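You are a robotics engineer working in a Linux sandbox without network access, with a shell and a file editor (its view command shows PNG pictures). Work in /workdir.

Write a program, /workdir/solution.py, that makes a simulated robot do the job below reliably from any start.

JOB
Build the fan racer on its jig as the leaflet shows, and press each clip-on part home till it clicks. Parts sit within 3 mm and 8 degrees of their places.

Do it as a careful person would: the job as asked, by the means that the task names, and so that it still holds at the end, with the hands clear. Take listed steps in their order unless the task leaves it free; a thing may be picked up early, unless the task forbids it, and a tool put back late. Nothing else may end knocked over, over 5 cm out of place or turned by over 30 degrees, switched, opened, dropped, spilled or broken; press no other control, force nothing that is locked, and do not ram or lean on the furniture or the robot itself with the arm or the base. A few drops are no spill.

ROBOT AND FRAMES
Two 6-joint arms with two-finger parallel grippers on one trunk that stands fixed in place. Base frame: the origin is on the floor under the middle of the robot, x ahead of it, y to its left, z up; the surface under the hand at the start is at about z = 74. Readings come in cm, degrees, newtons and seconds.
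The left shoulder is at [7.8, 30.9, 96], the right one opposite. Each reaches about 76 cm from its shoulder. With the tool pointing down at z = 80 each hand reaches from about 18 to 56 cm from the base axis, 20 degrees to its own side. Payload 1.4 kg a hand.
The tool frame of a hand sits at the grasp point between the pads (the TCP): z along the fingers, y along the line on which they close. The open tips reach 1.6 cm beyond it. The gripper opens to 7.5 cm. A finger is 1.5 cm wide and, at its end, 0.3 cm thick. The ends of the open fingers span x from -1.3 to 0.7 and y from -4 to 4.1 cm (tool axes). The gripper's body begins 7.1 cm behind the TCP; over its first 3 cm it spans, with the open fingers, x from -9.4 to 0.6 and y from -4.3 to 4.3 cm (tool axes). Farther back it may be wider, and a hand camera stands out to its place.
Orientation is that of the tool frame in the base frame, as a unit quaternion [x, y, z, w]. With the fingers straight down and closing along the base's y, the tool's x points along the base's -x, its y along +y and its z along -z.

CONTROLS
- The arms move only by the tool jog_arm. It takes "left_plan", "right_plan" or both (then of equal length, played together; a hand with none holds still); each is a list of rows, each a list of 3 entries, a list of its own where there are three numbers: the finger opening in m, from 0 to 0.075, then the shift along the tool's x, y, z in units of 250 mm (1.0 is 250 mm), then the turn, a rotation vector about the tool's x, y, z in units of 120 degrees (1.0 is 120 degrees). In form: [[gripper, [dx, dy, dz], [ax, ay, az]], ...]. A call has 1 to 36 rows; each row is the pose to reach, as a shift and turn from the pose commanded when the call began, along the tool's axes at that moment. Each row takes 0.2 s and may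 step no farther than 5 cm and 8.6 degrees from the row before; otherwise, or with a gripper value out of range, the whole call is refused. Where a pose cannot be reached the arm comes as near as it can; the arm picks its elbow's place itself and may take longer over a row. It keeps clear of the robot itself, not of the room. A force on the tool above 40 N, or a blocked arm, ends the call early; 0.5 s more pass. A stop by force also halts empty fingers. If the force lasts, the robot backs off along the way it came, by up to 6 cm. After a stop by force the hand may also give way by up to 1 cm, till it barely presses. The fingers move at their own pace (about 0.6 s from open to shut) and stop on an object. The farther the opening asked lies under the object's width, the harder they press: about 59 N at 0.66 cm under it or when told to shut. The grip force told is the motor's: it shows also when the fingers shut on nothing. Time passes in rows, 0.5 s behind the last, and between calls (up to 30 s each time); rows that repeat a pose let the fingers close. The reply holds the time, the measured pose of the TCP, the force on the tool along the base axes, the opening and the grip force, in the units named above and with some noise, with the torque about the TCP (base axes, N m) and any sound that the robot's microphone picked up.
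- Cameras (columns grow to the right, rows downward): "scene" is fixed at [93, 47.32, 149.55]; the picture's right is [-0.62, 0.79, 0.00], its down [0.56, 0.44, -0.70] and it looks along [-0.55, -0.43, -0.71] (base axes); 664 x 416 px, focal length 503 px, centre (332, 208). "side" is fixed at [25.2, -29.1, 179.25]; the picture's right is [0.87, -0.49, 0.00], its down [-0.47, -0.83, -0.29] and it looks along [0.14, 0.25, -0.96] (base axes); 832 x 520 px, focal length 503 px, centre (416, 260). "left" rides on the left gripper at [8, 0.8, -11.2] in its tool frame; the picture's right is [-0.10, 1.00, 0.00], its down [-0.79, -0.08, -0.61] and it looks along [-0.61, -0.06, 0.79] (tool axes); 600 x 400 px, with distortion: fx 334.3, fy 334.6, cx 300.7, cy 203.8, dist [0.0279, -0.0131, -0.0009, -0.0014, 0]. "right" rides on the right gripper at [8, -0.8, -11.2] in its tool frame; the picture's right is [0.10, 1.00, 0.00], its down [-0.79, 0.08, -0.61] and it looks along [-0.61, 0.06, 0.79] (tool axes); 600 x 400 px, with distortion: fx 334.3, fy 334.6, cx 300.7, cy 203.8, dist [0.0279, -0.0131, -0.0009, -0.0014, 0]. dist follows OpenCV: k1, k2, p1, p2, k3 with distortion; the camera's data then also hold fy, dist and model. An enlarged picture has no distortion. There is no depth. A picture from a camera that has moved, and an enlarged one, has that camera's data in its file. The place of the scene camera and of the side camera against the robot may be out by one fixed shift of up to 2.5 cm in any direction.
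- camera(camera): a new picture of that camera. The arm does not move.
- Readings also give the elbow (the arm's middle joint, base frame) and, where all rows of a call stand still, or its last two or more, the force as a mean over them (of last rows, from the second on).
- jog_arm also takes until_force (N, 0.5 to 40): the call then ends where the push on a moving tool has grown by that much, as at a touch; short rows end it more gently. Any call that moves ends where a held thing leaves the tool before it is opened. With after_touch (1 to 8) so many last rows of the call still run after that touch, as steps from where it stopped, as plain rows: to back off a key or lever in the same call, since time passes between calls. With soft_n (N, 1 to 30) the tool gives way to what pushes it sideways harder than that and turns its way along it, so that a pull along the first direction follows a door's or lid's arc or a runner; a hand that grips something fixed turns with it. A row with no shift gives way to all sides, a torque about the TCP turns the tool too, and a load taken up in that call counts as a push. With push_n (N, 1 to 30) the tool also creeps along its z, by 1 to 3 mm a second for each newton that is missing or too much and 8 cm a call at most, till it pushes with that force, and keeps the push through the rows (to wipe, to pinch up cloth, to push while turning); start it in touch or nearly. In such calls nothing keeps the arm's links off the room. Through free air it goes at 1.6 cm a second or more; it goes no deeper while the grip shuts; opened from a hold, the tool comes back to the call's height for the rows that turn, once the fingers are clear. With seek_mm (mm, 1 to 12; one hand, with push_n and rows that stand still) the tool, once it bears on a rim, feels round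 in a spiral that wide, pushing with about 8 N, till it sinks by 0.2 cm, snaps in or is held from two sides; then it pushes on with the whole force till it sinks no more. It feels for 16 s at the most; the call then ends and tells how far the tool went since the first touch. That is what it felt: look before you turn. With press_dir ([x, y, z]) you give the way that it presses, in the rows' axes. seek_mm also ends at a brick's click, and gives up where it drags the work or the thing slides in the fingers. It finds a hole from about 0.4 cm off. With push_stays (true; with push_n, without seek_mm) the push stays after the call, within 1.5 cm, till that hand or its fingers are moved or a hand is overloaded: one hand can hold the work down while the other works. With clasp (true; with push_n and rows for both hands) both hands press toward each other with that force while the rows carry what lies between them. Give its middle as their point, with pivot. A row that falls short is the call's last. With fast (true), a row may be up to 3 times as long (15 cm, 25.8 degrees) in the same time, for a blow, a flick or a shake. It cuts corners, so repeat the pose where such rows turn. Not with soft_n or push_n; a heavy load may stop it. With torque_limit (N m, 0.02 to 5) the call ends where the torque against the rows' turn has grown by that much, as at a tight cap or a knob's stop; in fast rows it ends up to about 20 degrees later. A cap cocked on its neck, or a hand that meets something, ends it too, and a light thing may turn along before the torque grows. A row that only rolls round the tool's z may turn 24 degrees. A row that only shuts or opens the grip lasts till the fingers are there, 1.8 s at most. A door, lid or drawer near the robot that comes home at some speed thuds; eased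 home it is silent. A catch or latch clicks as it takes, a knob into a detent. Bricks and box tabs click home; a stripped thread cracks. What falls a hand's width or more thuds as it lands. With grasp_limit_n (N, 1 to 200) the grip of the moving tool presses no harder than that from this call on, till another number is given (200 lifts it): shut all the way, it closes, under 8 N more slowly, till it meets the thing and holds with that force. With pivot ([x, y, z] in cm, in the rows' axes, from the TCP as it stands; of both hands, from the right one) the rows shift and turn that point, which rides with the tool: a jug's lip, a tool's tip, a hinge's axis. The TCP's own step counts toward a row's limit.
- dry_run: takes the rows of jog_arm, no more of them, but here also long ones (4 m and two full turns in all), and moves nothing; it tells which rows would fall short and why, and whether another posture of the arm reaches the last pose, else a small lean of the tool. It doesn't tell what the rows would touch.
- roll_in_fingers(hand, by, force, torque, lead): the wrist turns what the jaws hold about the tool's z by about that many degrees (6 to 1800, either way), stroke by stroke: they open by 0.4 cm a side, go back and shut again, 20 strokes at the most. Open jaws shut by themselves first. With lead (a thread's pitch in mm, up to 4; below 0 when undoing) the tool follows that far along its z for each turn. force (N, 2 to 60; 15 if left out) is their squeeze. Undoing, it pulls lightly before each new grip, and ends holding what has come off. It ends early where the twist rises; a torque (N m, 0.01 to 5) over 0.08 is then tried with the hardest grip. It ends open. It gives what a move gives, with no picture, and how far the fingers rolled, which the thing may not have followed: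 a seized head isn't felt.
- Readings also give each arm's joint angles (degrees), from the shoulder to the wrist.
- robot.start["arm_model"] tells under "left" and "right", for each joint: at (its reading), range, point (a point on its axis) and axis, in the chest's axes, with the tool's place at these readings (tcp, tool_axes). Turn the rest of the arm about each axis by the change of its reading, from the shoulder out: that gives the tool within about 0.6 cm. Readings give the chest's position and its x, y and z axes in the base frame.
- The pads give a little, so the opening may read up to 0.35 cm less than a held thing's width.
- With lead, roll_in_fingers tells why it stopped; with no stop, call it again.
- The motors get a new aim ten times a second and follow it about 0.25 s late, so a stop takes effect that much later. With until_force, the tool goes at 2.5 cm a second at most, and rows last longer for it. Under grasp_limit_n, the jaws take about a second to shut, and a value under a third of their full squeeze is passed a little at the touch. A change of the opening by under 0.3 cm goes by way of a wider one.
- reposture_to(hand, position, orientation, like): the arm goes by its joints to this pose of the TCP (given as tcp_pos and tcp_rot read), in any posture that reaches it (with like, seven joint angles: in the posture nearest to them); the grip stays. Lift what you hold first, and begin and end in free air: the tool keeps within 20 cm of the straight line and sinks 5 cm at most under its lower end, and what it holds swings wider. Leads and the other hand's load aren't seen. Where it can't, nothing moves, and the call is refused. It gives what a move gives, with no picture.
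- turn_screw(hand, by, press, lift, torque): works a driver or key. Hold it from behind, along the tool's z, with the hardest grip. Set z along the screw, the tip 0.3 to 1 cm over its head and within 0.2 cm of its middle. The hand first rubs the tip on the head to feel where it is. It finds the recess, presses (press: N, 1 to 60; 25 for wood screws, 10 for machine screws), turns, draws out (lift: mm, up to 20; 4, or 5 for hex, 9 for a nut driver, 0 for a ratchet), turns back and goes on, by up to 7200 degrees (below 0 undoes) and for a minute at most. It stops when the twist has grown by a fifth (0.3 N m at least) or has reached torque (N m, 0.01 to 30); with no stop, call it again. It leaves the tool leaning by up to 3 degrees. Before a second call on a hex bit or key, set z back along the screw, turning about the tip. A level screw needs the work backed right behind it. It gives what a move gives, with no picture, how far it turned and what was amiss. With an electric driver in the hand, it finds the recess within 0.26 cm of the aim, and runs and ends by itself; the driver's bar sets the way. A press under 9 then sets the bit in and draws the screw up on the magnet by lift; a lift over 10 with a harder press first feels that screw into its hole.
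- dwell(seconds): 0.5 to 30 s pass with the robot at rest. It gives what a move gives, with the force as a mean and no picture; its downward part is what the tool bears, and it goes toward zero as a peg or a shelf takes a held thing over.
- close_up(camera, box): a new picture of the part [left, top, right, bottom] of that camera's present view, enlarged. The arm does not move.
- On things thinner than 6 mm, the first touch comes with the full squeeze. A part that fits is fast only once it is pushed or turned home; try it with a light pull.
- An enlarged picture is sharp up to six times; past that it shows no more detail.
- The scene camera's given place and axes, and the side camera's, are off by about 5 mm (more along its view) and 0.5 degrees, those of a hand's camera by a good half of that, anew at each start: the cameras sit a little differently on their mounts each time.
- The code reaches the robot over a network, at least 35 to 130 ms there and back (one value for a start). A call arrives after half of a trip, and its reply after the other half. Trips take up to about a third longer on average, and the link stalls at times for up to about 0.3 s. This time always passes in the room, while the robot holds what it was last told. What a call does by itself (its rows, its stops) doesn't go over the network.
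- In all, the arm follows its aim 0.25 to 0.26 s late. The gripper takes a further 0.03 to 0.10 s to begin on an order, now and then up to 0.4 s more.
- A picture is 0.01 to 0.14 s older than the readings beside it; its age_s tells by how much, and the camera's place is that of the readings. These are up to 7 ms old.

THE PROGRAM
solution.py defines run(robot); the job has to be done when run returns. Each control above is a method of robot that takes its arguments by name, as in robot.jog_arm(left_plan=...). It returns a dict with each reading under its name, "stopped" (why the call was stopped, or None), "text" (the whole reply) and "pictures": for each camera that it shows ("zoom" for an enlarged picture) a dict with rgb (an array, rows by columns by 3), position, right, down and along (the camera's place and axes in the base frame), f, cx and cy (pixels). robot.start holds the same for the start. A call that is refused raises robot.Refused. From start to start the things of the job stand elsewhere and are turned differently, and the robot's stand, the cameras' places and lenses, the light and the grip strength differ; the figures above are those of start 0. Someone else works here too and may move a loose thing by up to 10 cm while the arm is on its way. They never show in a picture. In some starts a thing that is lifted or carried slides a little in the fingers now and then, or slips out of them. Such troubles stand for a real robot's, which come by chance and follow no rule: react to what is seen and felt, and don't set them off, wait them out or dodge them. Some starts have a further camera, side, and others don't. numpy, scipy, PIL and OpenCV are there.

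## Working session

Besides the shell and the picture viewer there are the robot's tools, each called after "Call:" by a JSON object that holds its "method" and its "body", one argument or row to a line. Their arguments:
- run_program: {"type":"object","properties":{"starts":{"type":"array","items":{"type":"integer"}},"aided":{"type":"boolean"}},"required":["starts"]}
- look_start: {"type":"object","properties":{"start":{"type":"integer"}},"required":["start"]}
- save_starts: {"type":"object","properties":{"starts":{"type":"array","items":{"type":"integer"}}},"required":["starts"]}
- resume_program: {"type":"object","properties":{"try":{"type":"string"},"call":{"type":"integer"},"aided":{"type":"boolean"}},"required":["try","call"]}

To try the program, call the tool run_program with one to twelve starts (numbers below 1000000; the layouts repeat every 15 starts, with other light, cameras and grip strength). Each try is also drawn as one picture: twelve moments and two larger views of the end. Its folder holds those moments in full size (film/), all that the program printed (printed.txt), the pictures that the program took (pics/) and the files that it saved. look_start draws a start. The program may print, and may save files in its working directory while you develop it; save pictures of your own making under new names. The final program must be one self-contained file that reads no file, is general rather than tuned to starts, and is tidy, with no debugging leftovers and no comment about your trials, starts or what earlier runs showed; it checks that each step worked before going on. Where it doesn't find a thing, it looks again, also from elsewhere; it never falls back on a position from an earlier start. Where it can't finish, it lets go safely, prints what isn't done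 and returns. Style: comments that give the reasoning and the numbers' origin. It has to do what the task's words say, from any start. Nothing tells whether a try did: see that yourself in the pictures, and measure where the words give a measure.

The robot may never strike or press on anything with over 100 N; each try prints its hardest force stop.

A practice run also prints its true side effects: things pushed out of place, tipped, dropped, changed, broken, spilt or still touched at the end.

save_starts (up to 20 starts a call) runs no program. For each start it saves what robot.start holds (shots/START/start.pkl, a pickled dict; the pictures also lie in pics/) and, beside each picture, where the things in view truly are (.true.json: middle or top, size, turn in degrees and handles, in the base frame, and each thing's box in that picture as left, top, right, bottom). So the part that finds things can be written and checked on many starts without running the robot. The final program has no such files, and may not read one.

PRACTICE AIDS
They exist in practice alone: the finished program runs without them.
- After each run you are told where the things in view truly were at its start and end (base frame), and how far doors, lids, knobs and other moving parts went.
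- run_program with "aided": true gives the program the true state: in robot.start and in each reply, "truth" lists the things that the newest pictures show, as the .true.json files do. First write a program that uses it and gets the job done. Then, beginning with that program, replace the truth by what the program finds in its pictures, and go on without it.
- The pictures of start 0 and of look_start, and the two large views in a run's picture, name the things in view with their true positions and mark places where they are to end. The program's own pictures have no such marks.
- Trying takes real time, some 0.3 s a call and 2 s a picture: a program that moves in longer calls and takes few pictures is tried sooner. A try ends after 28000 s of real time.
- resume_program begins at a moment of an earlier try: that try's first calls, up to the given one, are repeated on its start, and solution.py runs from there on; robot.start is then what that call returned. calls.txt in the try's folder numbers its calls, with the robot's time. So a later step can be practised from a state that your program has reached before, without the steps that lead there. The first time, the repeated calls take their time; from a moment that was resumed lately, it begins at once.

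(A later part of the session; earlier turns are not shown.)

```bash
cd /workdir; cat src/b_parts.py src/c_fit.py
```

```text
def across(axis, low, high=None, slack=0.035):
    """A pair of faces to pinch: a frame whose z is the axis across them, and their heights in it."""
    return pose(aligning(unit(axis), EZ)), low, -low if high is None else high, slack


def turns(axis, count):
    return np.array([turn(axis, 360 * k / count) for k in range(count)])


class Kind:
    """What is to be known about handling one kind of part.

    pinches: its pairs of faces; alike: the turns that leave it looking the same; lead: how far
    over its seat it first meets the car; presses: where a fingertip can press it home, if it clips on."""

    def __init__(self, pinches, alike=turns(EZ, 2), lead=0.8, presses=(), spins=None):
        self.spins = alike if spins is None else spins
        self.pinches, self.alike, self.lead, self.presses = pinches, alike, lead, np.array(presses, float)


AS_IT_IS = turns(EZ, 1)
KINDS = dict(
    wheels=Kind([across(EX, -WHEEL)], lead=0.75),
    keeper=Kind([across(EX, -1.395), across(EY, -1.4), across(EZ, 0, 1.49)], presses=[(0, 0, 1.49)]),
    battery=Kind([across(EX, -2.43, 2.44), across(EY, -1.32), across(EZ, 0, 1.68)], AS_IT_IS, 0.7),
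    jumper=Kind([across(EX, -0.7), across(EY, -1.3), across(EZ, 0, 1.97)], presses=[(0, 0, 1.97)]),
    strap=Kind([across(EX, -0.8), across(EY, -2.41)], presses=[(0, 0, 2.15)]),
    bumper=Kind([across(EX, -1.2), across(EY, -2.89), across(EZ, 0, 1.25)], presses=[(0, 0, 1.25)]),
    lamp=Kind([across(EX, -0.75, slack=0.05)], turns(EZ, 20), 0.75, [(0, 0, 1.78)]),
    pylon=Kind([across(EX, -2.26), across(EY, -2.1)], presses=[(0, 0, 3.0)]),
    motor=Kind([across(EX, -1.885), across(EY, -MOTOR_RADIUS)], AS_IT_IS, 1.0),
    clamp=Kind([across(EX, -0.9), across(EY, -2.1)], lead=0.95, presses=[(0, 0, 2.97)]),
    propeller=Kind([], turns(EZ, 3), 1.0, [(0, 0, 1.0)], turns(EZ, 36)),
    fin=Kind([across(EX, -1.06), across(EY, -0.1), across(EY, -0.8), across(EX, -0.9, 2.38)], AS_IT_IS, presses=[(1.3, 0, 7.25)]),
    guard=Kind([across(EX, -0.59)], AS_IT_IS, presses=[(0, 0, 8.36)]))

# The leaflet's steps in their order: each part with its seat on the chassis. The far lamp goes on before
# the near one, over which the fingers pass, and the fin before the guard, which would be in their way.
STEPS = [("wheels", shift(AXLES[0], 0, 0.6)), ("wheels", shift(AXLES[1], 0, 0.6)),
         ("keeper", shift(AXLES[0], 0, 0)), ("keeper", shift(AXLES[1], 0, 0)),
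         ("battery", shift(-4.52, 0, 0)), ("jumper", shift(-0.7, 0, 0)), ("strap", shift(-4.5, 0, 0)),
         ("bumper", shift(-12.4, 0, 0)), ("lamp", shift(-12.4, 1.9, 1.25)), ("lamp", shift(-12.4, -1.9, 1.25)),
         ("pylon", shift(5.6, 0, 0)), ("motor", shift(5.6, 0, 3.0 + MOTOR_RADIUS)), ("clamp", shift(5.6, 0, 3.05)),
         ("propeller", shift(8.1, 0, 3.0 + MOTOR_RADIUS) @ turn(EY, 90)),
         ("fin", shift(11.85, 0, 0)), ("guard", shift(10, 0, 0))]

# ---------------------------------------------------------------------------------------------
# Measuring: the edges of the models are fitted to the edges in the pictures.
# ---------------------------------------------------------------------------------------------
class Node:
    """An unknown pose, with what is believed about it before any picture is looked at."""

    def __init__(self, T, cm=None, degrees=None, spread=None):
        self.T, self.prior = T.copy(), T.copy()
        self.free = cm is not None or spread is not None
        if cm is not None:
            spread = np.diag(np.r_[rad(np.ones(3) * degrees), np.ones(3) * cm] ** 2)
        self.spread = spread if self.free else np.zeros((6, 6))
        self.firmness = np.linalg.inv(spread) if self.free else None


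class Thing:
    """A model at a pose. Only things with a weight have their edges measured; all of them hide others."""

    def __init__(self, pieces, node, weight=1.0, lines=None):
        self.pieces, self.weight, self.lines = pieces, weight, lines
        self.node = node if isinstance(node, Node) else Node(node)


def camera_pose(picture):
    u, _, v = np.linalg.svd(np.array([picture["right"], picture["down"], picture["along"]], float).T)
    return pose(u @ v, picture["position"])


def tones(rgb):
    """Two hues and the brightness as logarithms, so that light and colour cast only add to them."""
    r, g, b = np.moveaxis(np.log(np.asarray(rgb, np.float32) + 8), -1, 0)
    return np.stack([r - g, b - g, (r + g + b) / 3], -1)


class View:
    """A picture without distortion, the node of its camera, and the fingers that stand in its way."""

    def __init__(self, picture, eye, tint=(0, 0), hand=None):
        rgb = np.ascontiguousarray(picture["rgb"][..., :3])
        self.f, self.centre = float(picture["f"]), np.array([picture["cx"], picture["cy"]], float)
        if picture.get("dist") is not None:
            K = np.array([[self.f, 0, self.centre[0] - 0.5], [0, self.f, self.centre[1] - 0.5], [0, 0, 1]])
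            raw = K.copy()
            raw[1, 1] = picture.get("fy", self.f)
            rgb = cv2.undistort(rgb, raw, np.array(picture["dist"], float), None, K)
        self.rgb = cv2.GaussianBlur(rgb.astype(np.float32), (0, 0), 0.7)
        self.size = np.array(rgb.shape[1::-1])
        self.eye, self.tint, self.hand = eye, np.r_[tint, 0], hand

    def pixels(self, points):
        inside = apply(inv(self.eye.T), points)
        return inside[..., :2] / np.maximum(inside[..., 2:], 1e-3) * self.f + self.centre

    def rays(self, pixels):
        flat = (np.asarray(pixels, float) - self.centre) / self.f
        return unit(np.concatenate([flat, np.ones(flat.shape[:-1] + (1,))], -1)) @ self.eye.T[:3, :3].T

    def on_level(self, pixels, z):
        rays, origin = self.rays(pixels), self.eye.T[:3, 3]
        return origin + rays * (z - origin[2]) / np.minimum(rays[..., 2:], -1e-3)

    def holds(self, pixels, margin=0):
        return ((pixels > margin) & (pixels < self.size - margin)).all(-1)

    def colours(self, pixels):
        where = np.asarray(pixels - 0.5, np.float32).reshape(len(pixels), -1, 2)
        found = cv2.remap(self.rgb, where, None, cv2.INTER_LINEAR, borderMode=cv2.BORDER_REPLICATE)
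        return found.reshape(pixels.shape[:-1] + (3,))

    def solids(self, things):
        found = [(t.pieces, t.node.T) for t in things]
        return found + [(self.hand[0], self.eye.T @ self.hand[1])] if self.hand else found


def model_edges(thing, origin):
    """The outlines and creases of a thing as seen from origin: their ends, the way out of the
    solid, whether each is an outline, whether it is smooth, its rounding and how far it is trusted."""
    T, found = thing.node.T, []
    o = (origin - T[:3, 3]) @ T[:3, :3]
    for piece in thing.pieces:
        if not piece.trust:
            continue
        a, b = piece.normals[piece.sides[:, 0]], piece.normals[piece.sides[:, 1]]
        to = o - piece.ends[:, 0]
        front_a, front_b = (a * to).sum(1) > 0, (b * to).sum(1) > 0
        outline = front_a != front_b
        crease = front_a & front_b & ((a * b).sum(1) < 0.8) & (not piece.smooth)     # it bends by over 37 degrees
        keep = outline | crease
        ends, outline, mean = piece.ends[keep], outline[keep], unit(a + b)[keep]
        across = unit(np.cross(ends[:, 1] - ends[:, 0], to[keep]))
        across *= np.where((across * mean).sum(1) < 0, -1, 1)[:, None]
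        ends = ends + piece.rounding * np.where(outline[:, None], across, mean)[:, None]
        found.append(np.c_[ends.reshape(-1, 6), across, outline,
                           np.full((len(ends), 3), (piece.smooth, piece.rounding, piece.trust))])
    found = np.vstack(found) if found else np.zeros((0, 13))
    ends, out = apply(T, found[:, :6].reshape(-1, 2, 3)), found[:, 6:9] @ T[:3, :3].T
    return ends, out, *(found[:, 9:11].T > 0), *found[:, 11:].T


def spaced(view, ends, spacing):
    """Points about spacing pixels apart on those parts of some segments that lie in the view, and
    the segment of each."""
    inside = apply(inv(view.eye.T), ends)
    low, high = np.zeros(len(ends)), np.ones(len(ends))
    (left, top), (right, bottom) = (4 - view.centre) / view.f, (view.size - 4 - view.centre) / view.f
    for wall in ((1, 0, -left), (-1, 0, right), (0, 1, -top), (0, -1, bottom)):
        a, b = (inside @ wall).T
        cut = a / np.where(np.abs(a - b) < 1e-9, 1e-9, a - b)
        low, high = np.where(a < 0, np.maximum(low, cut), low), np.where(b < 0, np.minimum(high, cut), high)
        high[(a < 0) & (b < 0)] = -1
    cuts = np.c_[low, np.maximum(low, high)]
    tips = inside[:, :1] + cuts[..., None] * (inside[:, 1:] - inside[:, :1])
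    depth = np.maximum(tips[..., 2], 1e-3)
    length = norm(np.diff(tips[..., :2] / depth[..., None], axis=1)[:, 0], axis=1) * view.f
    golden = np.arange(len(ends)) * 0.618 % 1      # short segments take turns at getting a point
    counts = np.where(high > low, np.minimum(length / spacing + golden, 40), 0).astype(int)
    which = np.repeat(np.arange(len(ends)), counts)
    s = (np.arange(len(which)) - np.repeat(np.cumsum(counts) - counts, counts) + 0.5) / counts[which]
    s = s * depth[which, 0] / (s * depth[which, 0] + (1 - s) * depth[which, 1])     # evenly in the picture
    s = cuts[which, 0] + s * (cuts[which, 1] - cuts[which, 0])
    return ends[which, 0] + s[:, None] * (ends[which, 1] - ends[which, 0]), which


class Marks:
    """Points on the visible edges (or printed lines) of one thing in one view, and where they are found."""

    def __init__(self, view, things, thing, spacing, printed=False):
        self.view, self.thing, self.printed = view, thing, printed
        origin, T = view.eye.T[:3, 3], thing.node.T
        if printed:
            ends = apply(T, thing.lines)
            out, outline = np.cross(ends[:, 1] - ends[:, 0], EZ), np.zeros(len(ends), bool)
            smooth, rounding, trust = outline, np.zeros(len(ends)), np.ones(len(ends))
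        else:
            ends, out, outline, smooth, rounding, trust = model_edges(thing, origin)
        points, which = spaced(view, ends, spacing)
        self.count = len(points)
        if not self.count:
            return
        far = norm(points - origin, axis=1)
        pixels = view.pixels(points)
        along = unit(view.pixels(points + 0.01 * unit(ends[which, 1] - ends[which, 0])) - pixels)
        across = along[:, ::-1] * (1, -1)
        across *= np.where(((view.pixels(points + 0.01 * unit(out[which])) - pixels) * across).sum(1) < 0, -1, 1)[:, None]
        # A ray to each side tells whether the edge is in sight and which colours meet there.
        side = (1.5 + 0.5 * rounding[which] * view.f / far)[:, None] * across
        side = side * 4 if printed else side
        solids, me = view.solids(things), things.index(thing)
        hits = cast(origin, view.rays(np.vstack([pixels - side, pixels + side])), solids)
        reach, who, paint, normal = (h.reshape(2, self.count, *h.shape[1:]) for h in hits)
        slack = 0.25 + 8 * norm(side, axis=1) * far / view.f
        keep = (who[0] == me) & (np.abs(reach[0] - far) < slack) & (reach[1] > far - slack)
        keep &= (who[1] == me) | (outline[which] & (reach[1] > far - 0.3))
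        keep &= (paint[1] != HIDDEN) & (paint[0] != HIDDEN)
        if printed:
            keep &= (paint == MAT).all(0)
        else:
            keep &= (paint[0] != paint[1]) | (((normal[0] * normal[1]).sum(1) < 0.85) & ~smooth[which])
        self.count = int(keep.sum())
        self.points, self.across = apply(inv(T), points[keep]), across[keep]
        self.paint, self.lit = paint[:, keep], normal[:, keep, 2]
        self.scale = view.f / far[keep]
        # The points of one edge err together, so a long edge counts for less than their number.
        crowd = np.bincount(which[keep], minlength=1)[which[keep]] * spacing / self.scale
        self.trust = trust[which[keep]] * thing.weight * spacing / self.scale / np.sqrt(0.3 * np.maximum(crowd, 0.3))
        self.trust = np.minimum(self.trust, thing.weight) * np.where(self.paint[0] == self.paint[1], 0.4, 1)

    def search(self, reach):
        """Finds the likeliest edge within reach pixels across each point."""
        view = self.view
        self.pixels = view.pixels(apply(self.thing.node.T, self.points))
        steps = np.arange(-reach - 4, reach + 5)
        grid = self.pixels[:, None] + steps[:, None] * self.across[:, None]
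        along = (self.across[:, ::-1] * (1, -1))[:, None]
        rgb = sum(view.colours(grid + k * along) for k in (-2, 0, 2)) / 3
        tone = tones(rgb) - view.tint
        at = lambda a, k: a[:, 3 + k:len(steps) - 3 + k]
        if self.printed:
            light = tone[..., 2]
            strength = at(light, 0) - (at(light, -3) + at(light, 3)) / 2
            ridge = at(light, 0) - np.maximum(at(light, -3), at(light, 3))
            hue = ((at(tone, 3) + at(tone, -3))[..., :2] / 2 - TONES[MAT, :2]) / 0.2
            score = np.clip(ridge / 0.06, 0, 1) * np.exp(-0.5 * (hue ** 2).sum(-1))
        else:
            inner, outer = (at(tone, -2) + at(tone, -3)) / 2, (at(tone, 2) + at(tone, 3)) / 2
            strength = norm(at(rgb, 1) - at(rgb, -1), axis=-1) / (at(rgb, 0).mean(-1) + 25) ** 0.5
            want, play = TONES[self.paint][:, :, None], PLAY[self.paint][:, :, None]
            same = (self.paint[0] == self.paint[1])[:, None, None]
            step = want[0] - want[1] + 0.4 * (self.lit[0] - self.lit[1])[:, None, None] * EZ
            bleed = 0.2 * norm(step[..., :2], axis=-1, keepdims=True)     # a bright paint tints its neighbour
            miss = ((inner - outer - step) / (np.hypot(*play) * np.where(same, (1, 1, 0.7), 1) + bleed)) ** 2
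            for seen, k in ((inner, 0), (outer, 1)):
                miss[..., :2] += 0.5 * ((seen - want[k])[..., :2] / (np.hypot(play[k][..., :2], 0.06) + bleed)) ** 2
            score = strength ** 2 / (strength ** 2 + 0.6) / (1 + miss.sum(-1) / 6) ** 3
        before, here, after = strength[:, :-2], strength[:, 1:-1], strength[:, 2:]
        score = score[:, 1:-1] * ((here >= before) & (here > after)) * view.holds(grid[:, 4:-4], 3)
        best = (score / (1 + (steps[4:-4] / reach) ** 2)).argmax(1)
        before, here, after, self.score = (a[np.arange(self.count), best] for a in (before, here, after, score))
        self.offset = steps[4:-4][best] + 0.5 * (after - before) / np.maximum(2 * here - before - after, 1e-6)
        self.score = np.minimum(self.score / 0.5, 1)

    def errors(self):
        """How far the found edges lie from the model's (pixels), and how that changes as a point moves."""
        view, points = self.view, apply(self.thing.node.T, self.points)
        inside = apply(inv(view.eye.T), points)
        error = self.offset - ((view.pixels(points) - self.pixels) * self.across).sum(1)
        slope = np.c_[self.across, -(self.across * inside[:, :2]).sum(1) / inside[:, 2]] * view.f / inside[:, 2:]
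        return error, slope @ view.eye.T[:3, :3].T, points

    def noise(self):
        """An edge is found to about half a pixel, and the models are right to about 0.15 mm."""
        return np.hypot(0.45, 0.015 * self.scale)


class Tie:
    """The belief that one node (a held part) keeps the pose relative in the frame of another (a camera)."""

    def __init__(self, carrier, rider, relative, spread):
        self.carrier, self.rider, self.relative, self.firmness = carrier, rider, relative, np.linalg.inv(spread)

    def terms(self):
        R, arm = self.carrier.T[:3, :3], self.rider.T[:3, 3] - self.carrier.T[:3, 3]
        by_rider = np.kron(np.eye(2), R.T)
        by_carrier = -by_rider @ np.block([[np.eye(3), np.zeros((3, 3))], [-skew(arm), np.eye(3)]])
        return gap(inv(self.carrier.T) @ self.rider.T, self.relative), by_carrier, by_rider


class Fit:
    """Fits all free nodes of some views and things at once, searching ever closer (reaches, in cm at
    the thing) to where the last round left the edges."""

    def __init__(self, views, things, reaches=(0.5, 0.25, 0.12, 0.06), tie=None, spacing=7):
        nodes = [v.eye for v in views] + [t.node for t in things] + ([tie.carrier, tie.rider] if tie else [])
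        self.nodes = [n for n in dict.fromkeys(nodes) if n.free]
        self.tie = tie
        for reach in reaches:
            self.marks = []
            for view, thing in product(views, things):
                if thing.weight and (view.eye.free or thing.node.free or not self.nodes):
                    sparse = spacing if thing.node.free else 2 * spacing
                    self.marks.append(Marks(view, things, thing, sparse))
                    if thing.lines is not None and reach < 1.6:     # farther off, one line passes for the next
                        self.marks.append(Marks(view, things, thing, sparse, printed=True))
            self.marks = [m for m in self.marks if m.count]
            for m in self.marks:
                m.reach = int(np.clip(reach * np.median(m.scale), 3, 60))
                m.search(m.reach)
            for narrowing in (1, 0.5, 0.25, 0.15):
                self.improve(narrowing)

    def span(self, node):
        k = 6 * self.nodes.index(node)
        return slice(k, k + 6)

    def improve(self, narrowing):
        """One Gauss-Newton step, in which edges that are far off count for little."""
        n = 6 * len(self.nodes)
        H, g = np.zeros((n, n)), np.zeros(n)
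        for node in self.nodes:
            H[self.span(node), self.span(node)] += node.firmness
            g[self.span(node)] += node.firmness @ gap(node.prior, node.T)
        for m in self.marks:
            error, slope, points = m.errors()
            noise = m.noise()
            m.agreed = m.score / (1 + (error / np.maximum(2.5 * noise, narrowing * m.reach)) ** 2) ** 2
            J = np.zeros((m.count, n))
            for node, sign in ((m.thing.node, 1), (m.view.eye, -1)):
                if node.free:
                    J[:, self.span(node)] += sign * np.c_[np.cross(points - node.T[:3, 3], slope), slope]
            weighted = J.T * (m.agreed * m.trust / noise ** 2)
            H, g = H + weighted @ J, g + weighted @ error
        if self.tie:
            error, J = self.tie_terms()
            H, g = H + J.T @ self.tie.firmness @ J, g - J.T @ self.tie.firmness @ error
        self.spread = np.linalg.inv(H)
        step = self.spread @ g
        for node in self.nodes:
            node.T = nudged(node.T, step[self.span(node)])
            node.spread = self.spread[self.span(node), self.span(node)]

    def tie_terms(self):
        error, by_carrier, by_rider = self.tie.terms()
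        J = np.zeros((6, 6 * len(self.nodes)))
        for node, by in ((self.tie.carrier, by_carrier), (self.tie.rider, by_rider)):
            if node.free:
                J[:, self.span(node)] = by
        return error, J

    def support(self, thing=None, view=None, printed=False):
        """The share of the expected edges that was found in its place, and how many were expected."""
        chosen = [m for m in self.marks
                  if thing in (None, m.thing) and view in (None, m.view) and m.printed == printed]
        total = sum(m.trust.sum() for m in chosen)
        return sum((m.agreed * m.trust).sum() for m in chosen) / max(total, 1e-6), sum(m.count for m in chosen)


def mat_tint(rgb, tint=(0, 0)):
    """The colour cast of a picture: how far its commonest green lies from the mat's usual one."""
    hues = tones(rgb[::4, ::4, :3]).reshape(-1, 3)[:, :2] - TONES[MAT, :2]
    found = np.array(tint, float)
    for width in (0.15, 0.1, 0.07, 0.05, 0.05):
        weight = np.exp(-0.5 * ((hues - found) ** 2).sum(1) / width ** 2) * (hues[:, 0] < 0.24)
        found = weight @ hues / max(weight.sum(), 1e-6)
    return found if weight.mean() > 0.02 else np.array(tint, float)


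def paint_odds(rgb, tint):
    """For each pixel, how likely each paint is."""
    tone = tones(rgb) - tint
    miss = (((tone[..., None, :] - TONES) / PLAY) ** 2).sum(-1)
    like = (1 + miss / 8) ** -5.5 / PLAY.prod(1)
    like[..., [HIDDEN, CHROME, PRINT]] = 0
    return like / like.sum(-1, keepdims=True)


def align_roughly(view, things, rng):
    """Moves a camera, within what is believed of it, to where the colours of its picture agree best with
    the things. The edge fit takes over from there."""
    eye, cell = view.eye, view.size[0] / 100
    columns, rows = np.meshgrid(*(np.arange(cell / 2, n, cell) for n in view.size))
    rays = view.rays(np.c_[columns.ravel(), rows.ravel()])
    reach, who, paint, _ = cast(eye.T[:3, 3], rays, view.solids(things))
    painted = paint.reshape(rows.shape).astype(np.float32)
    hidden = cv2.dilate((painted == HIDDEN).astype(np.uint8), np.ones((3, 3))) > 0
    kernel = np.ones((9, 9))
    border = (cv2.dilate(painted, kernel) != cv2.erode(painted, kernel)) & ~hidden & (painted >= 0)
    chosen = rng.permutation(np.flatnonzero(border))[:1500]
    if len(chosen) < 50:
        return
    points, paint = eye.T[:3, 3] + rays[chosen] * reach[chosen, None], paint[chosen]
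    weight = np.bincount(paint)[paint] ** -0.4      # small patches tell more than their size
    odds = paint_odds(cv2.resize(view.rgb, None, fx=2 / cell, fy=2 / cell, interpolation=cv2.INTER_AREA), view.tint)
    for alike in ([WOOD, BOARD, LABEL, BRASS], [WHITE, LABEL, STEEL], [BLACK, STEEL], [ORANGE, COPPER]):
        odds[..., alike] = np.maximum(odds[..., alike], 0.7 * odds[..., alike].sum(-1, keepdims=True))
    odds[..., [CHROME, PRINT]] = odds[..., [MAT, BLUE]]
    blind = cv2.resize(hidden.astype(np.uint8), odds.shape[1::-1], interpolation=cv2.INTER_NEAREST) > 0
    odds[blind] = 0.4
    mean, spread, firmness = np.zeros(6), 2 * eye.spread, np.linalg.inv(eye.spread)
    for blur in (3, 2.5, 2, 1.5, 1, 1):
        soft = cv2.copyMakeBorder(cv2.GaussianBlur(odds.astype(np.float32), (0, 0), blur), 1, 1, 1, 1, cv2.BORDER_CONSTANT)
        soft[[0, -1]] = soft[:, [0, -1]] = 0.4
        twists = rng.multivariate_normal(mean, spread, 400)
        turns = Rotation.from_rotvec(twists[:, :3]).as_matrix() @ eye.T[:3, :3]
        inside = (points - eye.T[:3, 3] - twists[:, None, 3:]) @ turns
        at = (inside[..., :2] / np.maximum(inside[..., 2:], 1e-3) * view.f + view.centre) * 2 / cell + 1
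        at = np.clip(at, 0, np.array(soft.shape[1::-1]) - 1).astype(int)
        score = soft[at[..., 1], at[..., 0], paint] @ weight / weight.sum()
        best = twists[np.argsort(0.001 * (twists @ firmness * twists).sum(1) - score)[:30]]
        mean, spread = best.mean(0), 1.3 * np.cov(best.T) + 0.003 * eye.spread
    eye.T = nudged(eye.T, mean)
```

```bash
cd /workdir; cat src/d_arm.py
```

```text
# ---------------------------------------------------------------------------------------------
# The arms. Their joints here are: azimuth, shoulder, elbow, wrist pitch, wrist side and roll (degrees).
# ---------------------------------------------------------------------------------------------
# The links' sizes follow from the robot's arm model. The limits keep some degrees from the joints' ends,
# and the elbow away from the stretched arm.
SIDES = dict(left=1, right=-1)
UPPER_ARM, FOREARM, CRANK, WRIST_LINK = 26.4, 25.224, 13.762, 7.4
WRIST_TO_TCP = np.array([4.4, 0, 16.63])
LOWEST, HIGHEST = np.array([-95, -40, 30, -85, -80, -114]), np.array([95, 110, 165, 85, 80, 114])
# Friction: a joint comes to rest this far behind its aim when it has turned down, or up (measured in free air).
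LAG = np.array([[-0.22, -1.08, -0.55, -0.45, -0.41, -0.35], [0.25, 0.78, 0.68, 0.45, 0.41, 0.35]])
STIFFNESS = np.array([80, 80, 80, 10, 10, 10])      # N m per radian that a joint is held off its aim
WIDEST = 7.5


def shoulder_of(side):
    return np.array([6.0, 30.0 * SIDES[side], 96.0])


def forward(side, joints):
    """The tool's pose at some joint angles, and how it turns and shifts per degree of each."""
    azimuth, shoulder, elbow, pitch, lean, roll = np.moveaxis(rad(joints), -1, 0)[..., None]
    out, across = np.cos(azimuth) * EX + np.sin(azimuth) * EY, np.cos(azimuth) * EY - np.sin(azimuth) * EX
    toward = lambda angle: np.sin(angle) * out + np.cos(angle) * EZ
    link = toward(shoulder + elbow + pitch)
    steps = [0 * out + shoulder_of(side), 2 * out, UPPER_ARM * toward(shoulder),
             FOREARM * toward(shoulder + elbow - rad(CRANK)), WRIST_LINK * link, 0 * out]
    hinges = np.cumsum(np.stack(steps, -2), -2)
    z, level = np.cos(lean) * link + np.sin(lean) * across, np.cross(across, link)
    x = np.cos(roll) * level + np.sin(roll) * np.cross(z, level)
    T = np.zeros(x.shape[:-1] + (4, 4)) + np.eye(4)
    T[..., :3, :3] = np.stack([x, np.cross(z, x), z], -1)
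    T[..., :3, 3] = hinges[..., 5, :] + T[..., :3, :3] @ WRIST_TO_TCP
    axes = np.stack([0 * out + EZ, across, across, across, -level, z], -2)
    rates = np.concatenate([axes, np.cross(axes, T[..., None, :3, 3] - hinges)], -1)
    return T, rad(np.swapaxes(rates, -1, -2))


def inverse(side, T):
    """The joint angles for some tool poses; out of reach, the elbow comes out stretched."""
    x, z = T[..., :3, 0], T[..., :3, 2]
    wrist = T[..., :3, 3] - T[..., :3, :3] @ WRIST_TO_TCP - shoulder_of(side)
    out = unit(wrist * (1, 1, 0))
    across = np.cross(EZ, out)
    dot = lambda a, b: (a * b).sum(-1)
    link = unit(z - dot(z, across)[..., None] * across)
    far, high = dot(wrist - WRIST_LINK * link, out) - 2, (wrist - WRIST_LINK * link)[..., 2]
    bend = np.arccos(np.clip((far ** 2 + high ** 2 - UPPER_ARM ** 2 - FOREARM ** 2) / (2 * UPPER_ARM * FOREARM), -1, 1))
    shoulder = np.arctan2(far, high) - np.arctan2(FOREARM * np.sin(bend), UPPER_ARM + FOREARM * np.cos(bend))
    elbow, level = bend + rad(CRANK), np.cross(across, link)
    pitch = np.arctan2(dot(link, out), link[..., 2]) % (2 * np.pi) - shoulder - elbow
    return deg(np.stack([np.arctan2(out[..., 1], out[..., 0]), shoulder, elbow, pitch, np.arcsin(np.clip(dot(z, across), -1, 1)),
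                         np.arctan2(dot(x, np.cross(z, level)), dot(x, level))], -1))


def leeway(joints):
    """How many degrees the joint that is nearest to its limit has left."""
    return np.minimum(joints - LOWEST, HIGHEST - joints).min(-1)


class Flex:
    """How an arm's true pose differs from its readings, learnt by a Kalman filter from its camera.

    Each joint is off by a constant, by its sag, by a gain, by the play in its gears and by a remainder
    that is forgotten as the arm moves on. The robot's place and the tool's mount are a little off too."""

    def __init__(self, side):
        self.side = side
        self.values = np.zeros(42)
        self.values[18:24] = (-0.15, 0, 0, 0, -0.1, -0.1)
        self.rest = np.array([0.1, 0.12, 0.15, 0.2, 0.2, 0.25])
        self.spread = np.diag(np.r_[[2] * 6, 0.01, [0.8] * 4, 0.01, [0.2] * 6, [0.06] * 6, self.rest,
                                    0.003, 0.003, 0.01, 1.5, 1.5, 0.7, [0.005] * 3, [0.3] * 3] ** 2)

    def features(self, joints, slack):
        levers = deg(forward(self.side, joints)[1][..., 5, :]) / (1, 50, 30, 15, 15, 15)
        terms = (1, levers, rad(joints - (0, 30, 90, 45, 0, 0)), slack, 1)
        return np.stack(np.broadcast_arrays(*terms), -2)

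    def bend(self, joints, slack=0):
        return (self.features(joints, slack) * self.values[:30].reshape(5, 6)).sum(-2)

    @property
    def play(self):
        return self.values[18:24]

    def mounts(self):
        return nudged(np.eye(4), self.values[30:36]), nudged(np.eye(4), self.values[36:])

    def tool(self, angles):
        """The tool's true pose at some true joint angles."""
        stand, mount = self.mounts()
        return stand @ forward(self.side, angles)[0] @ mount

    def angles(self, T):
        stand, mount = self.mounts()
        return inverse(self.side, inv(stand) @ T @ inv(mount))

    def slopes(self, joints, slack, point):
        """How a frame that rides on the tool at this point turns and shifts with each of the values."""
        T, rates = forward(self.side, joints + self.bend(joints, slack))
        carried = lambda arm: np.block([[np.eye(3), np.zeros((3, 3))], [-skew(arm), np.eye(3)]])
        arm = T[:3, :3] @ point
        by_joints = np.hstack([rates * row for row in self.features(joints, slack)])
        return carried(arm) @ np.c_[by_joints, carried(T[:3, 3]), np.kron(np.eye(2), T[:3, :3])]

    def forget(self, travel):
        """The remainder is new after some 25 degrees of travel."""
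        kept = np.ones(42)
        kept[24:30] = np.exp(-travel / 25)
        self.values *= kept
        self.spread *= np.outer(kept, kept)
        self.spread[24:30, 24:30] += np.diag(self.rest ** 2 * (1 - kept[24:30] ** 2))

    def unsettle(self, degrees):
        self.spread[24:30, 24:30] += np.diag((self.rest / self.rest[0] * degrees) ** 2)

    def learn(self, slopes, node):
        """Takes in what a fit has made of a node whose prior came from these slopes."""
        expected = slopes @ self.spread @ slopes.T
        gain = self.spread @ slopes.T @ np.linalg.inv(expected)
        self.values += gain @ gap(node.T, node.prior)
        self.spread -= gain @ (expected - node.spread) @ gain.T


class Arm:
    """One arm, steered by its true joint angles: the readings plus what Flex adds to them."""

    def __init__(self, robot, side):
        self.robot, self.side, self.flex = robot, side, Flex(side)
        self.opening, self.slack, self.aim = WIDEST, np.zeros(6), None
        self.joints = inverse(side, self.pose_in(robot.start))
        self.note(robot.start)
        self.eye_read = inv(self.pose_in(robot.start)) @ camera_pose(robot.start["pictures"][side])
        self.eye = self.eye_read.copy()

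    def pose_in(self, reply):
        return pose(Rotation.from_quat(reply[f"{self.side}_tcp_rot"]).as_matrix(), reply[f"{self.side}_tcp_pos"])

    def note_pose(self, T):
        joints = inverse(self.side, T)
        self.slack = np.clip(self.slack + (joints - self.joints) / 0.15, -1, 1)     # the play is about 0.15 degrees each way
        self.flex.forget(norm(joints - self.joints))
        self.joints = joints

    def note(self, reply):
        self.note_pose(self.pose_in(reply))
        self.width, self.force = reply[f"{self.side}_width"], np.array(reply[f"{self.side}_wrist_force"])
        self.reply = reply
        return reply

    @property
    def angles(self):
        return self.joints + self.flex.bend(self.joints, self.slack)

    @property
    def tool(self):
        return self.flex.tool(self.angles)

    def readings_for(self, angles):
        return angles - self.flex.bend(angles - self.flex.bend(angles))

    def regain_aim(self):
        """Rows count from the last aim, which a stop leaves unknown; a move to a given pose sets it anew."""
        self.aim = forward(self.side, self.joints)[0]
        self.note(self.robot.reposture_to(hand=self.side, position=self.aim[:3, 3].tolist(),
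                                          orientation=Rotation.from_matrix(self.aim[:3, :3]).as_quat().tolist()))

    def send(self, aims, **options):
        """Plays some aims (poses as the arm reads them), cut into rows that are short enough."""
        rows, last = [], self.aim
        for aim in aims:
            step = gap(aim, last)
            count = int(max(norm(step[3:]) / 4.8, deg(norm(step[:3])) / 8.3)) + 1
            rows += [nudged(last, step * k / count) for k in range(1, count)] + [aim]
            last = aim
        for first in range(0, len(rows), 36):
            chunk = rows[first:first + 36]
            plan = [[self.opening / 100, (D[:3, 3] / 25).tolist(), (deg(logr(D)) / 120).tolist()] for D in inv(self.aim) @ chunk]
            self.aim = chunk[-1]
            self.note(self.robot.jog_arm(**{f"{self.side}_plan": plan}, **options))
            if self.reply["stopped"]:
                self.aim = None
                break
        return self.reply

    def aims_for(self, way):
        """The aims that take the joints along a way of true angles. A joint that is to move is aimed ahead
        by its friction and play; one that is to stay is aimed at the middle of its dead band."""
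        aims, angles, slack = [], self.angles, self.slack
        for goal in way:
            heading = np.sign(goal - angles) * (np.abs(goal - angles) > 0.012)
            angles, slack = np.where(heading, goal, angles), np.where(heading, heading, slack)
            joints = angles - self.flex.bend(self.readings_for(angles), slack)
            aims.append(joints + LAG.mean(0) + heading * (LAG[1] - LAG[0]) / 2)
        return list(forward(self.side, np.array(aims))[0])

    def follow(self, way, rest=0, **options):
        if self.aim is None:
            self.regain_aim()
        aims = self.aims_for(way)
        return self.send(aims + aims[-1:] * rest, **options)

    def line_to(self, goal, step):
        """The true angles along the straight line to a pose, in steps that shrink toward its end."""
        start = self.tool
        twist = gap(goal, start)
        length, left = max(norm(twist[3:]), deg(norm(twist[:3])) / 3, 1e-6), [0.0]
        while left[0] + 1.5 * min(step, 0.25 + 0.7 * left[0]) < length:
            left.insert(0, left[0] + min(step, 0.25 + 0.7 * left[0]))
        return list(self.flex.angles(np.array([nudged(start, twist * (1 - d / length)) for d in left])))

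    def move(self, goal, step=2.5, **options):
        return self.follow(self.line_to(goal, step), **options)

    def settle(self, goal, back, within, point=(0, 0, TIP), tries=6):
        """Comes to a pose from the direction back, till a point on the tool is within so many cm of its
        place across that direction. The joints stick and slip, so each arrival differs by about a
        millimetre; coming anew leaves them all leaning the way on."""
        lead = np.zeros(3)
        for attempt in range(tries + 1):
            miss = apply(goal, point) - apply(self.tool, point)
            along = miss @ back
            off = norm(miss - along * back)
            if attempt == tries or (off < within * (1 + 0.12 * attempt) and abs(along) < 0.15):
                return off
            lead += miss * (0.4 if attempt else 0)
            self.follow(self.flex.angles(np.array([moved(goal, lead + back * d) for d in (0.5, 0.5, 0.25, 0)])))

    def push(self, force, point, rows=2):
        """Bears on what the hand touches with a force that acts at a point. Each joint is aimed beyond where it
        is by its share of the load; an aim straight beyond the tool would make the soft wrist shove sideways."""
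        if self.aim is None:
            self.regain_aim()
        load = np.r_[np.cross(point - self.tool[:3, 3], force), force] / 100
        lean, friction = deg(load @ deg(forward(self.side, self.angles)[1]) / STIFFNESS), (LAG[1] - LAG[0]) / 2
        aim = forward(self.side, self.joints + LAG.mean(0) + lean + np.clip(lean, -friction, friction))[0]
        return self.send([nudged(self.aim, gap(aim, self.aim) * k / rows) for k in range(1, rows + 1)])

    def grip(self, opening, **options):
        """Sets the fingers and waits for them."""
        self.opening = float(np.clip(opening, 0, WIDEST))
        if self.aim is None:
            self.regain_aim()
        return self.send([self.aim], **options)
```

```bash
cd /workdir; cat src/e_plan.py
```

```text
# ---------------------------------------------------------------------------------------------
# Planning: where there is room for the gripper, and how a part gets from where it lies to its seat.
# ---------------------------------------------------------------------------------------------
def finger_points():
    """Points on the fingers' edges and outer faces at an opening of 0, and whether each lies on an outer face."""
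    points = []
    for depth in (0, 0.25, 0.5, 0.8, 1.1, 1.4, 1.8, 2.2, 2.7, 3.2, 3.8, 4.4, 5.1, 5.8, 6.6):
        back, inner, outer = (np.interp(depth, TIP - FINGER[:, 0], FINGER[:, k]) for k in (1, 2, 3))
        points += [(x, inner, TIP - depth, 0) for x in np.linspace(back, 0.6, 2 if depth else 4)]
        points += [(x, outer, TIP - depth, 1) for x in np.linspace(back, 0.6, 3 if depth else 4)]
    points = np.vstack([np.array(points) * (1, s, 1, 1) for s in BOTH])
    return points[:, :3], points[:, 3]


def bulk_points():
    """Points on the gripper's body, the wrist behind it, and the camera with its rod."""
    body = [(x, y, z) for x, y, z in product(np.linspace(-9.4, 0.7, 7), np.linspace(-4.8, 4.8, 7), (-6.9, -9, -11))
            if z > -7 or x in (-9.4, 0.7) or abs(y) > 4.7]
    wrist = [(4.5 * np.cos(a) - WRIST_TO_TCP[0], 4.5 * np.sin(a), z) for a in np.arange(10) * np.pi / 5 for z in (-14, -17, -21)]
    camera = [(8.3 + x, y, z - 11.5) for x, z in ((1.5, 0), (0, 1.5), (-1.5, 0), (0, -1.5)) for y in (-1.8, 0, 1.8)]
    return np.array(body + wrist + camera + [(x, 0, -11) for x in (2, 3.5, 5)])


FINGER_POINTS, OUTER = finger_points()
BULK_POINTS = bulk_points()


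class Space:
    """The height of all things over the table, kept once for each of some margins around them."""
    CELL, XS, YS = 0.1, np.arange(5, 90, 0.1), np.arange(-66, 66, 0.1)
    MARGINS = np.array([0, 0.1, 0.2, 0.3, 0.5, 0.9, 2.0])
    BEAM = (13.5, 90)       # the robot's own beam: the x of its front and the z of its top

    def __init__(self, solids, mat, leaflet):
        top = np.full((len(self.XS), len(self.YS)), TABLE_Z, np.float32)
        for pieces, T in solids:
            top = np.maximum(top, skyline(pieces, T, self.XS, self.YS))
        # The leaflet leans back by 1 in 2 from its foot. It stands somewhere along the mat, so all of that length is kept free.
        beside = np.abs(self.YS - mat[1, 3] - 4) < 36
        top[:, beside] = np.maximum(top[:, beside], TABLE_Z + 2 * (self.XS[:, None] - leaflet))
        top[self.XS < self.BEAM[0]] = self.BEAM[1]
        self.top, layers = top, [top]
        for last, margin in zip(self.MARGINS, self.MARGINS[1:]):
            size = 2 * round((margin - last) / self.CELL) + 1
            layers.append(cv2.dilate(layers[-1], cv2.getStructuringElement(cv2.MORPH_ELLIPSE, (size, size))) + np.float32(0.6 * (margin - last)))
        self.layers = np.array(layers).reshape(len(layers), -1)

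    def cells(self, points):
        rows, columns = (np.clip((points[..., k] - line[0]) / self.CELL + 0.5, 0, len(line) - 1).astype(np.int32)
                         for k, line in enumerate((self.XS, self.YS)))
        return rows * len(self.YS) + columns

    def clearance(self, points, layer):
        """How high the lowest of each set of points is over that layer."""
        return (points[..., 2] - self.layers[layer][self.cells(points)]).min(-1)

    def level(self, points, layers):
        """How many of these layers each set of points is above."""
        cells, left, count = self.cells(points), np.arange(len(points)), np.zeros(len(points), int)
        for layer in layers:
            left = left[(points[left, :, 2] > self.layers[layer][cells[left]]).all(-1)]
            count[left] += 1
        return count


def gripper_points(tools, widths, spare):
    """The points of the fingers, from where they hold to spare outside that, and of the bulk, at some tool poses."""
    tools = tools.astype(np.float32)
    fingers = np.tile(FINGER_POINTS.astype(np.float32), (len(tools), 1, 1))
    fingers[..., 1] += np.sign(FINGER_POINTS[:, 1]) * (np.reshape(widths, (-1, 1)) / 2 + spare * OUTER)
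    return [p @ tools[:, :3, :3].swapaxes(1, 2) + tools[:, None, :3, 3] for p in (fingers, BULK_POINTS.astype(np.float32))]


def stance_costs(arm, space, tools, widths, spare, away):
    """What speaks against each of some tool poses (inf where it can't be taken), and the margin that
    the fingers have there. The tool must also be able to stand off by away (in the world's axes)."""
    costs, room = np.full(len(tools), np.inf), np.zeros(len(tools))
    chosen = np.flatnonzero(tools[:, 2, 2] < 0)
    off = tools[chosen].copy()
    off[:, :3, 3] += np.broadcast_to(away, (len(tools), 3))[chosen]
    joints, joints_off = arm.flex.angles(tools[chosen]), arm.flex.angles(off)
    joints, joints_off = (j - arm.flex.values[:6] for j in (joints, joints_off))
    left = np.minimum(leeway(joints), leeway(joints_off) + 2)
    wrist = tools[chosen, :3, 3] - tools[chosen, :3, :3] @ WRIST_TO_TCP - shoulder_of(arm.side)
    fine = (left > 2) & (norm(wrist[:, :2], axis=1) > 18)
    chosen, left = chosen[fine], left[fine]
    # A leaning tool gives its camera a grazing view, and the pose may yet have to be corrected by some degrees.
    costs[chosen] = 1.5 * np.exp(-(left - 2) / 5) + 3 * (1 + tools[chosen, 2, 2]) + 4 * np.maximum(-tools[chosen, 2, 0] - 0.5, 0)
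    for some in np.array_split(chosen, len(chosen) // 2000 + 1):
        fingers, bulk = gripper_points(tools[some], widths[some], spare)
        level = space.level(fingers, range(5))
        costs[some] += np.array([np.inf, 7, 3.5, 1.5, 0.5, 0])[level] + np.array([np.inf, 4, 1, 0])[space.level(bulk, (4, 5, 6))]
        room[some] = space.MARGINS[level - 1]
    return costs, room


def pinch_grasps(pieces, frame, low, high, slack=0.035):
    """All grasps on the two faces of a part that lie at the heights low and high in some frame: for each
    the tool's pose in the part's frame, the middle of the pads' touch, the width, its weakness and its family."""
    cell, corners = 0.1, apply(frame, corners_of(pieces))
    us, vs = (np.arange(c.min() - 2.45, c.max() + 2.5, cell) for c in corners.T[:2])
    top, bottom = skyline(pieces, frame, us, vs), -skyline(pieces, np.diag([1, 1, -1, 1]) @ frame, us, vs)
    faces = ((np.abs(top - high) < slack) & (np.abs(bottom - low) < slack)).astype(np.float32)
    blocked = ((top > high + 0.07) | (bottom < low - 0.07)).astype(np.float32)
    grid = np.stack(np.meshgrid(us, vs, indexing="ij"), -1)
    offsets = np.stack(np.mgrid[-70:71, -70:71], -1) * cell
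    total = lambda image, mask: cv2.filter2D(image, -1, mask.astype(np.float32), borderType=cv2.BORDER_CONSTANT)
    found = []
    for angle, flip in product(rad(np.arange(0, 360, 6)), BOTH):
        z = np.array([np.cos(angle), np.sin(angle), 0])
        R = np.array([np.cross(flip * EZ, z), flip * EZ, z]).T
        x, depth = offsets @ R[:2, 0], -offsets @ z[:2]
        outline = lambda grown: (depth > -grown) & (x < 0.6 + grown) & (x > -0.58 - 0.9 * depth - 1.3 * grown)
        pad = (outline(-0.15) & (x > -0.9) & (depth < 2.6))[42:-42, 42:-42]
        count = total(faces, pad)
        good = (count > 3.5) & (total(blocked, outline(0.15)) + total(faces, outline(0) & (depth > 3.2)) < 0.5)
        for step in range(2, 9):
            rows, columns = (step * k for k in np.nonzero(good[::step, ::step]))
            if len(rows) <= 70:
                break
        count = count[rows, columns]
        u, v, squares = (total(faces * np.float32(g), pad)[rows, columns] / count for g in (grid[..., 0], grid[..., 1], (grid ** 2).sum(-1)))
        # A wide patch of touch keeps the part from turning between the pads, and a large one forgives a miss.
        weakness = 0.6 / np.sqrt(np.maximum(squares - u * u - v * v, 0.004)) + 0.4 / (cell * np.sqrt(count))
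        for tip, middle, weak in zip(grid[rows, columns], zip(u, v), weakness):
            tool = pose(R, np.r_[tip, (low + high) / 2] - TIP * z)
            if ((corners - tool[:3, 3]) @ z).min() > -6:        # nothing reaches the gripper's body
                found.append((inv(frame) @ tool, apply(inv(frame), (*middle, (low + high) / 2)), high - low, weak, angle + 7 * flip + 20 * high))
    return found


def propeller_grasps():
    """The propeller has no two faces to pinch. It is held at three points of its rim: one finger on a blade's
    tip, the other across the two other blades, for which the fingers lean till their slanting edges lie nearly flat."""
    found = []
    for way, tilt in product(BOTH, (36, 40, 44)):
        frame = turn(EZ, 8 - 2 * way)       # its x runs from the one finger to the other
        z = np.array([0, way * np.sin(rad(tilt)), -np.cos(rad(tilt))])
        x = np.array([0, way * np.cos(rad(tilt)), np.sin(rad(tilt))])
        rise = 4.2 * np.tan(rad(48 - tilt))
        heel = min(-0.1, (0.5 if way > 0 else -0.1) - rise)
        corner = np.array([-0.6, 1.98 * way, heel])
        tool = pose(np.array([x, np.cross(z, x), z]).T, corner + 0.58 * x - TIP * z)
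        found.append((frame @ tool, np.array([0, 0, 0.5]), 5.5, 2.0, 100 * way + tilt))
    return found


class Grasps:
    """The grasps of one kind of part, as arrays."""

    def __init__(self, kind):
        found = [grasp for pinch in KINDS[kind].pinches for grasp in pinch_grasps(SHAPES[kind], *pinch)] or propeller_grasps()
        self.tool, self.touch, self.width, self.weakness, family = (np.array(column) for column in zip(*found))
        self.family = np.unique(family, return_inverse=True)[1]

    def best(self, costs, count):
        """The cheapest few grasps of each family, i.e. of each way to come at a pair of faces."""
        order = np.lexsort((costs, self.family))
        rank = np.arange(len(order)) - np.searchsorted(self.family[order], self.family[order])
        return order[(rank < count) & np.isfinite(costs[order])]


grasps_of = lru_cache(Grasps)


class Route:
    """The ways of one part to its seat. Where no grasp suits both the place where it lies and the seat,
    it is set down on the mat in between, turned or righted, and taken anew by either hand."""
    DETOUR = 4.0

    def __init__(self, arms, space, mat, part, seat):
        self.arms, self.space, self.mat, self.part, self.seat = arms, space, mat, part, seat
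        self.kind, self.grasps = KINDS[part.kind], grasps_of(part.kind)
        g = self.grasps
        self.taking = {arm: self.stances(arm, part.node.T[None], g.tool, g.width, True)[0][0] + g.weakness for arm in arms}
        self.seating = {arm: self.seat_costs(arm, g.tool, g.width, g.touch) + g.weakness for arm in arms}
        self.few = np.unique(np.concatenate([g.best(g.weakness, 1)] + [g.best(c, 2) for c in (*self.taking.values(), *self.seating.values())]))

    def stances(self, arm, poses, tools, widths, taking):
        """For each pose of the part and each grasp: the cost, the part's best look-alike pose and the fingers' margin."""
        seating = poses.base is self.seat
        alike = poses[:, None] @ (self.kind.spins if seating else self.kind.alike)
        world = (alike[:, :, None] @ tools).reshape(-1, 4, 4)
        shape = (*alike.shape[:2], len(tools))
        costs, room = (a.reshape(shape) for a in stance_costs(arm, self.space, world, np.broadcast_to(widths, shape).ravel(),
                                                              0.3 if taking else 0.15, -4 * world[:, :3, 2] if taking else 3 * (self.seat[:3, 2] if seating else EZ)))
        best = costs.argmin(1)[:, None]
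        return np.take_along_axis(costs, best, 1)[:, 0], best[:, 0], np.take_along_axis(room, best, 1)[:, 0]

    def seat_costs(self, arm, tools, widths, touches):
        """A part that is held off its middle tends to tip as it is pressed."""
        levers = norm(touches[:, :2], axis=1) * (0.6 if len(self.kind.presses) else 0.2)
        return self.stances(arm, self.seat[None], tools, widths, False)[0][0] + levers

    def spots(self):
        """Some well spread places on the mat with room around them, as near as may be to both arms."""
        space, size = self.space, norm(corners_of(self.part.pieces)[:, :2], axis=1).max()
        free = cv2.distanceTransform((np.abs(space.top - MAT_Z) < 0.1).astype(np.uint8), cv2.DIST_L2, 5).ravel() * space.CELL
        places = apply(self.mat, [(x, y, 0) for x in np.arange(-12, 13) for y in np.arange(-33, 34)])
        room = free[space.cells(places)] - size
        merit = np.where(room > 0.8, np.minimum(room, 3.5) - 0.1 * np.abs(places[:, 0] - 40) - 0.05 * np.abs(places[:, 1]), -np.inf)
        found = []
        while len(found) < 6 and np.isfinite(merit.max()):
            found.append(places[merit.argmax()])
            merit[norm(places - found[-1], axis=1) < 7] = -np.inf
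        return found

    @cached_property
    def rests(self):
        """Poses to let the part go in, what is risked by that, and the cost of going on from there."""
        poses, risks, corners = [], [], corners_of(self.part.pieces)
        leans = [np.eye(4)]
        if self.part.node.T[2, 2] < 0.7:      # it may be let go leaning a little, and then falls upright
            leans += [turn(axis, 13 * s) for axis in (EX, EY) for s in BOTH]
        yaws = turns(EZ, 12)[:max(12 // len(self.kind.alike), 1)]
        for spot, yaw, lean in product(self.spots(), yaws, leans):
            poses.append([shift(*spot) @ yaw @ shift(0, 0, -apply(L, corners)[:, 2].min()) @ L for L in (lean, np.eye(4))])
            risks.append(self.DETOUR + 2 * (lean is not leans[0]))
        (let_go, lying), g = np.reshape(poses, (-1, 2, 4, 4)).swapaxes(0, 1), self.grasps
        few = (g.tool[self.few], g.width[self.few])
        taking = {arm: self.stances(arm, lying[::len(leans)], *few, True)[0].repeat(len(leans), 0) + g.weakness[self.few] for arm in self.arms}
        putting = {arm: self.stances(arm, let_go, *few, False)[0] for arm in self.arms}
        onward = {arm: self.seating[arm][self.few] for arm in self.arms}
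        for _ in range(2):
            values = np.min([(taking[arm] + onward[arm]).min(1) for arm in self.arms], 0) + risks
            onward = {arm: np.minimum(onward[arm], (putting[arm] + values[:, None]).min(0, initial=np.inf)) for arm in self.arms}
        return let_go, values, onward

    def start(self, arms=None):
        """The best way to take the part up: the arm, the grasp's number and the cost of the whole way."""
        totals = {arm: self.taking[arm] + self.seating[arm] for arm in arms or self.arms}
        least = min(self.taking[arm].min() for arm in totals) + min(c.min() for c in self.seating.values())
        if not min(c.min() for c in totals.values()) < least + self.DETOUR + 2:
            for arm, total in totals.items():
                total[self.few] = np.minimum(total[self.few], self.taking[arm][self.few] + self.rests[2][arm])
        arm = min(totals, key=lambda a: totals[a].min())
        return arm, totals[arm].argmin(), totals[arm].min()

    def goal(self, arm, tool, width, touch, weakness):
        """Where to bring the part when it is held so: its pose there, whether that is the seat, and the fingers' margin."""
        direct = self.seat_costs(arm, tool[None], width, touch[None])[0] + weakness
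        poses, seated = self.seat[None], True
        if not direct < min(c.min() for c in self.seating.values()) + self.DETOUR + 3:
            let_go, values, _ = self.rests
            costs = self.stances(arm, let_go, tool[None], width, False)[0][:, 0] + np.minimum(values, 100)
            if costs.min(initial=np.inf) + 1 < direct:
                poses, seated = let_go[[costs.argmin()]], False
        cost, alike, room = (a.item() for a in self.stances(arm, poses, tool[None], width, False))
        return (poses[0] @ (self.kind.spins if seated else self.kind.alike)[alike], seated, room) if np.isfinite(cost) else None
```

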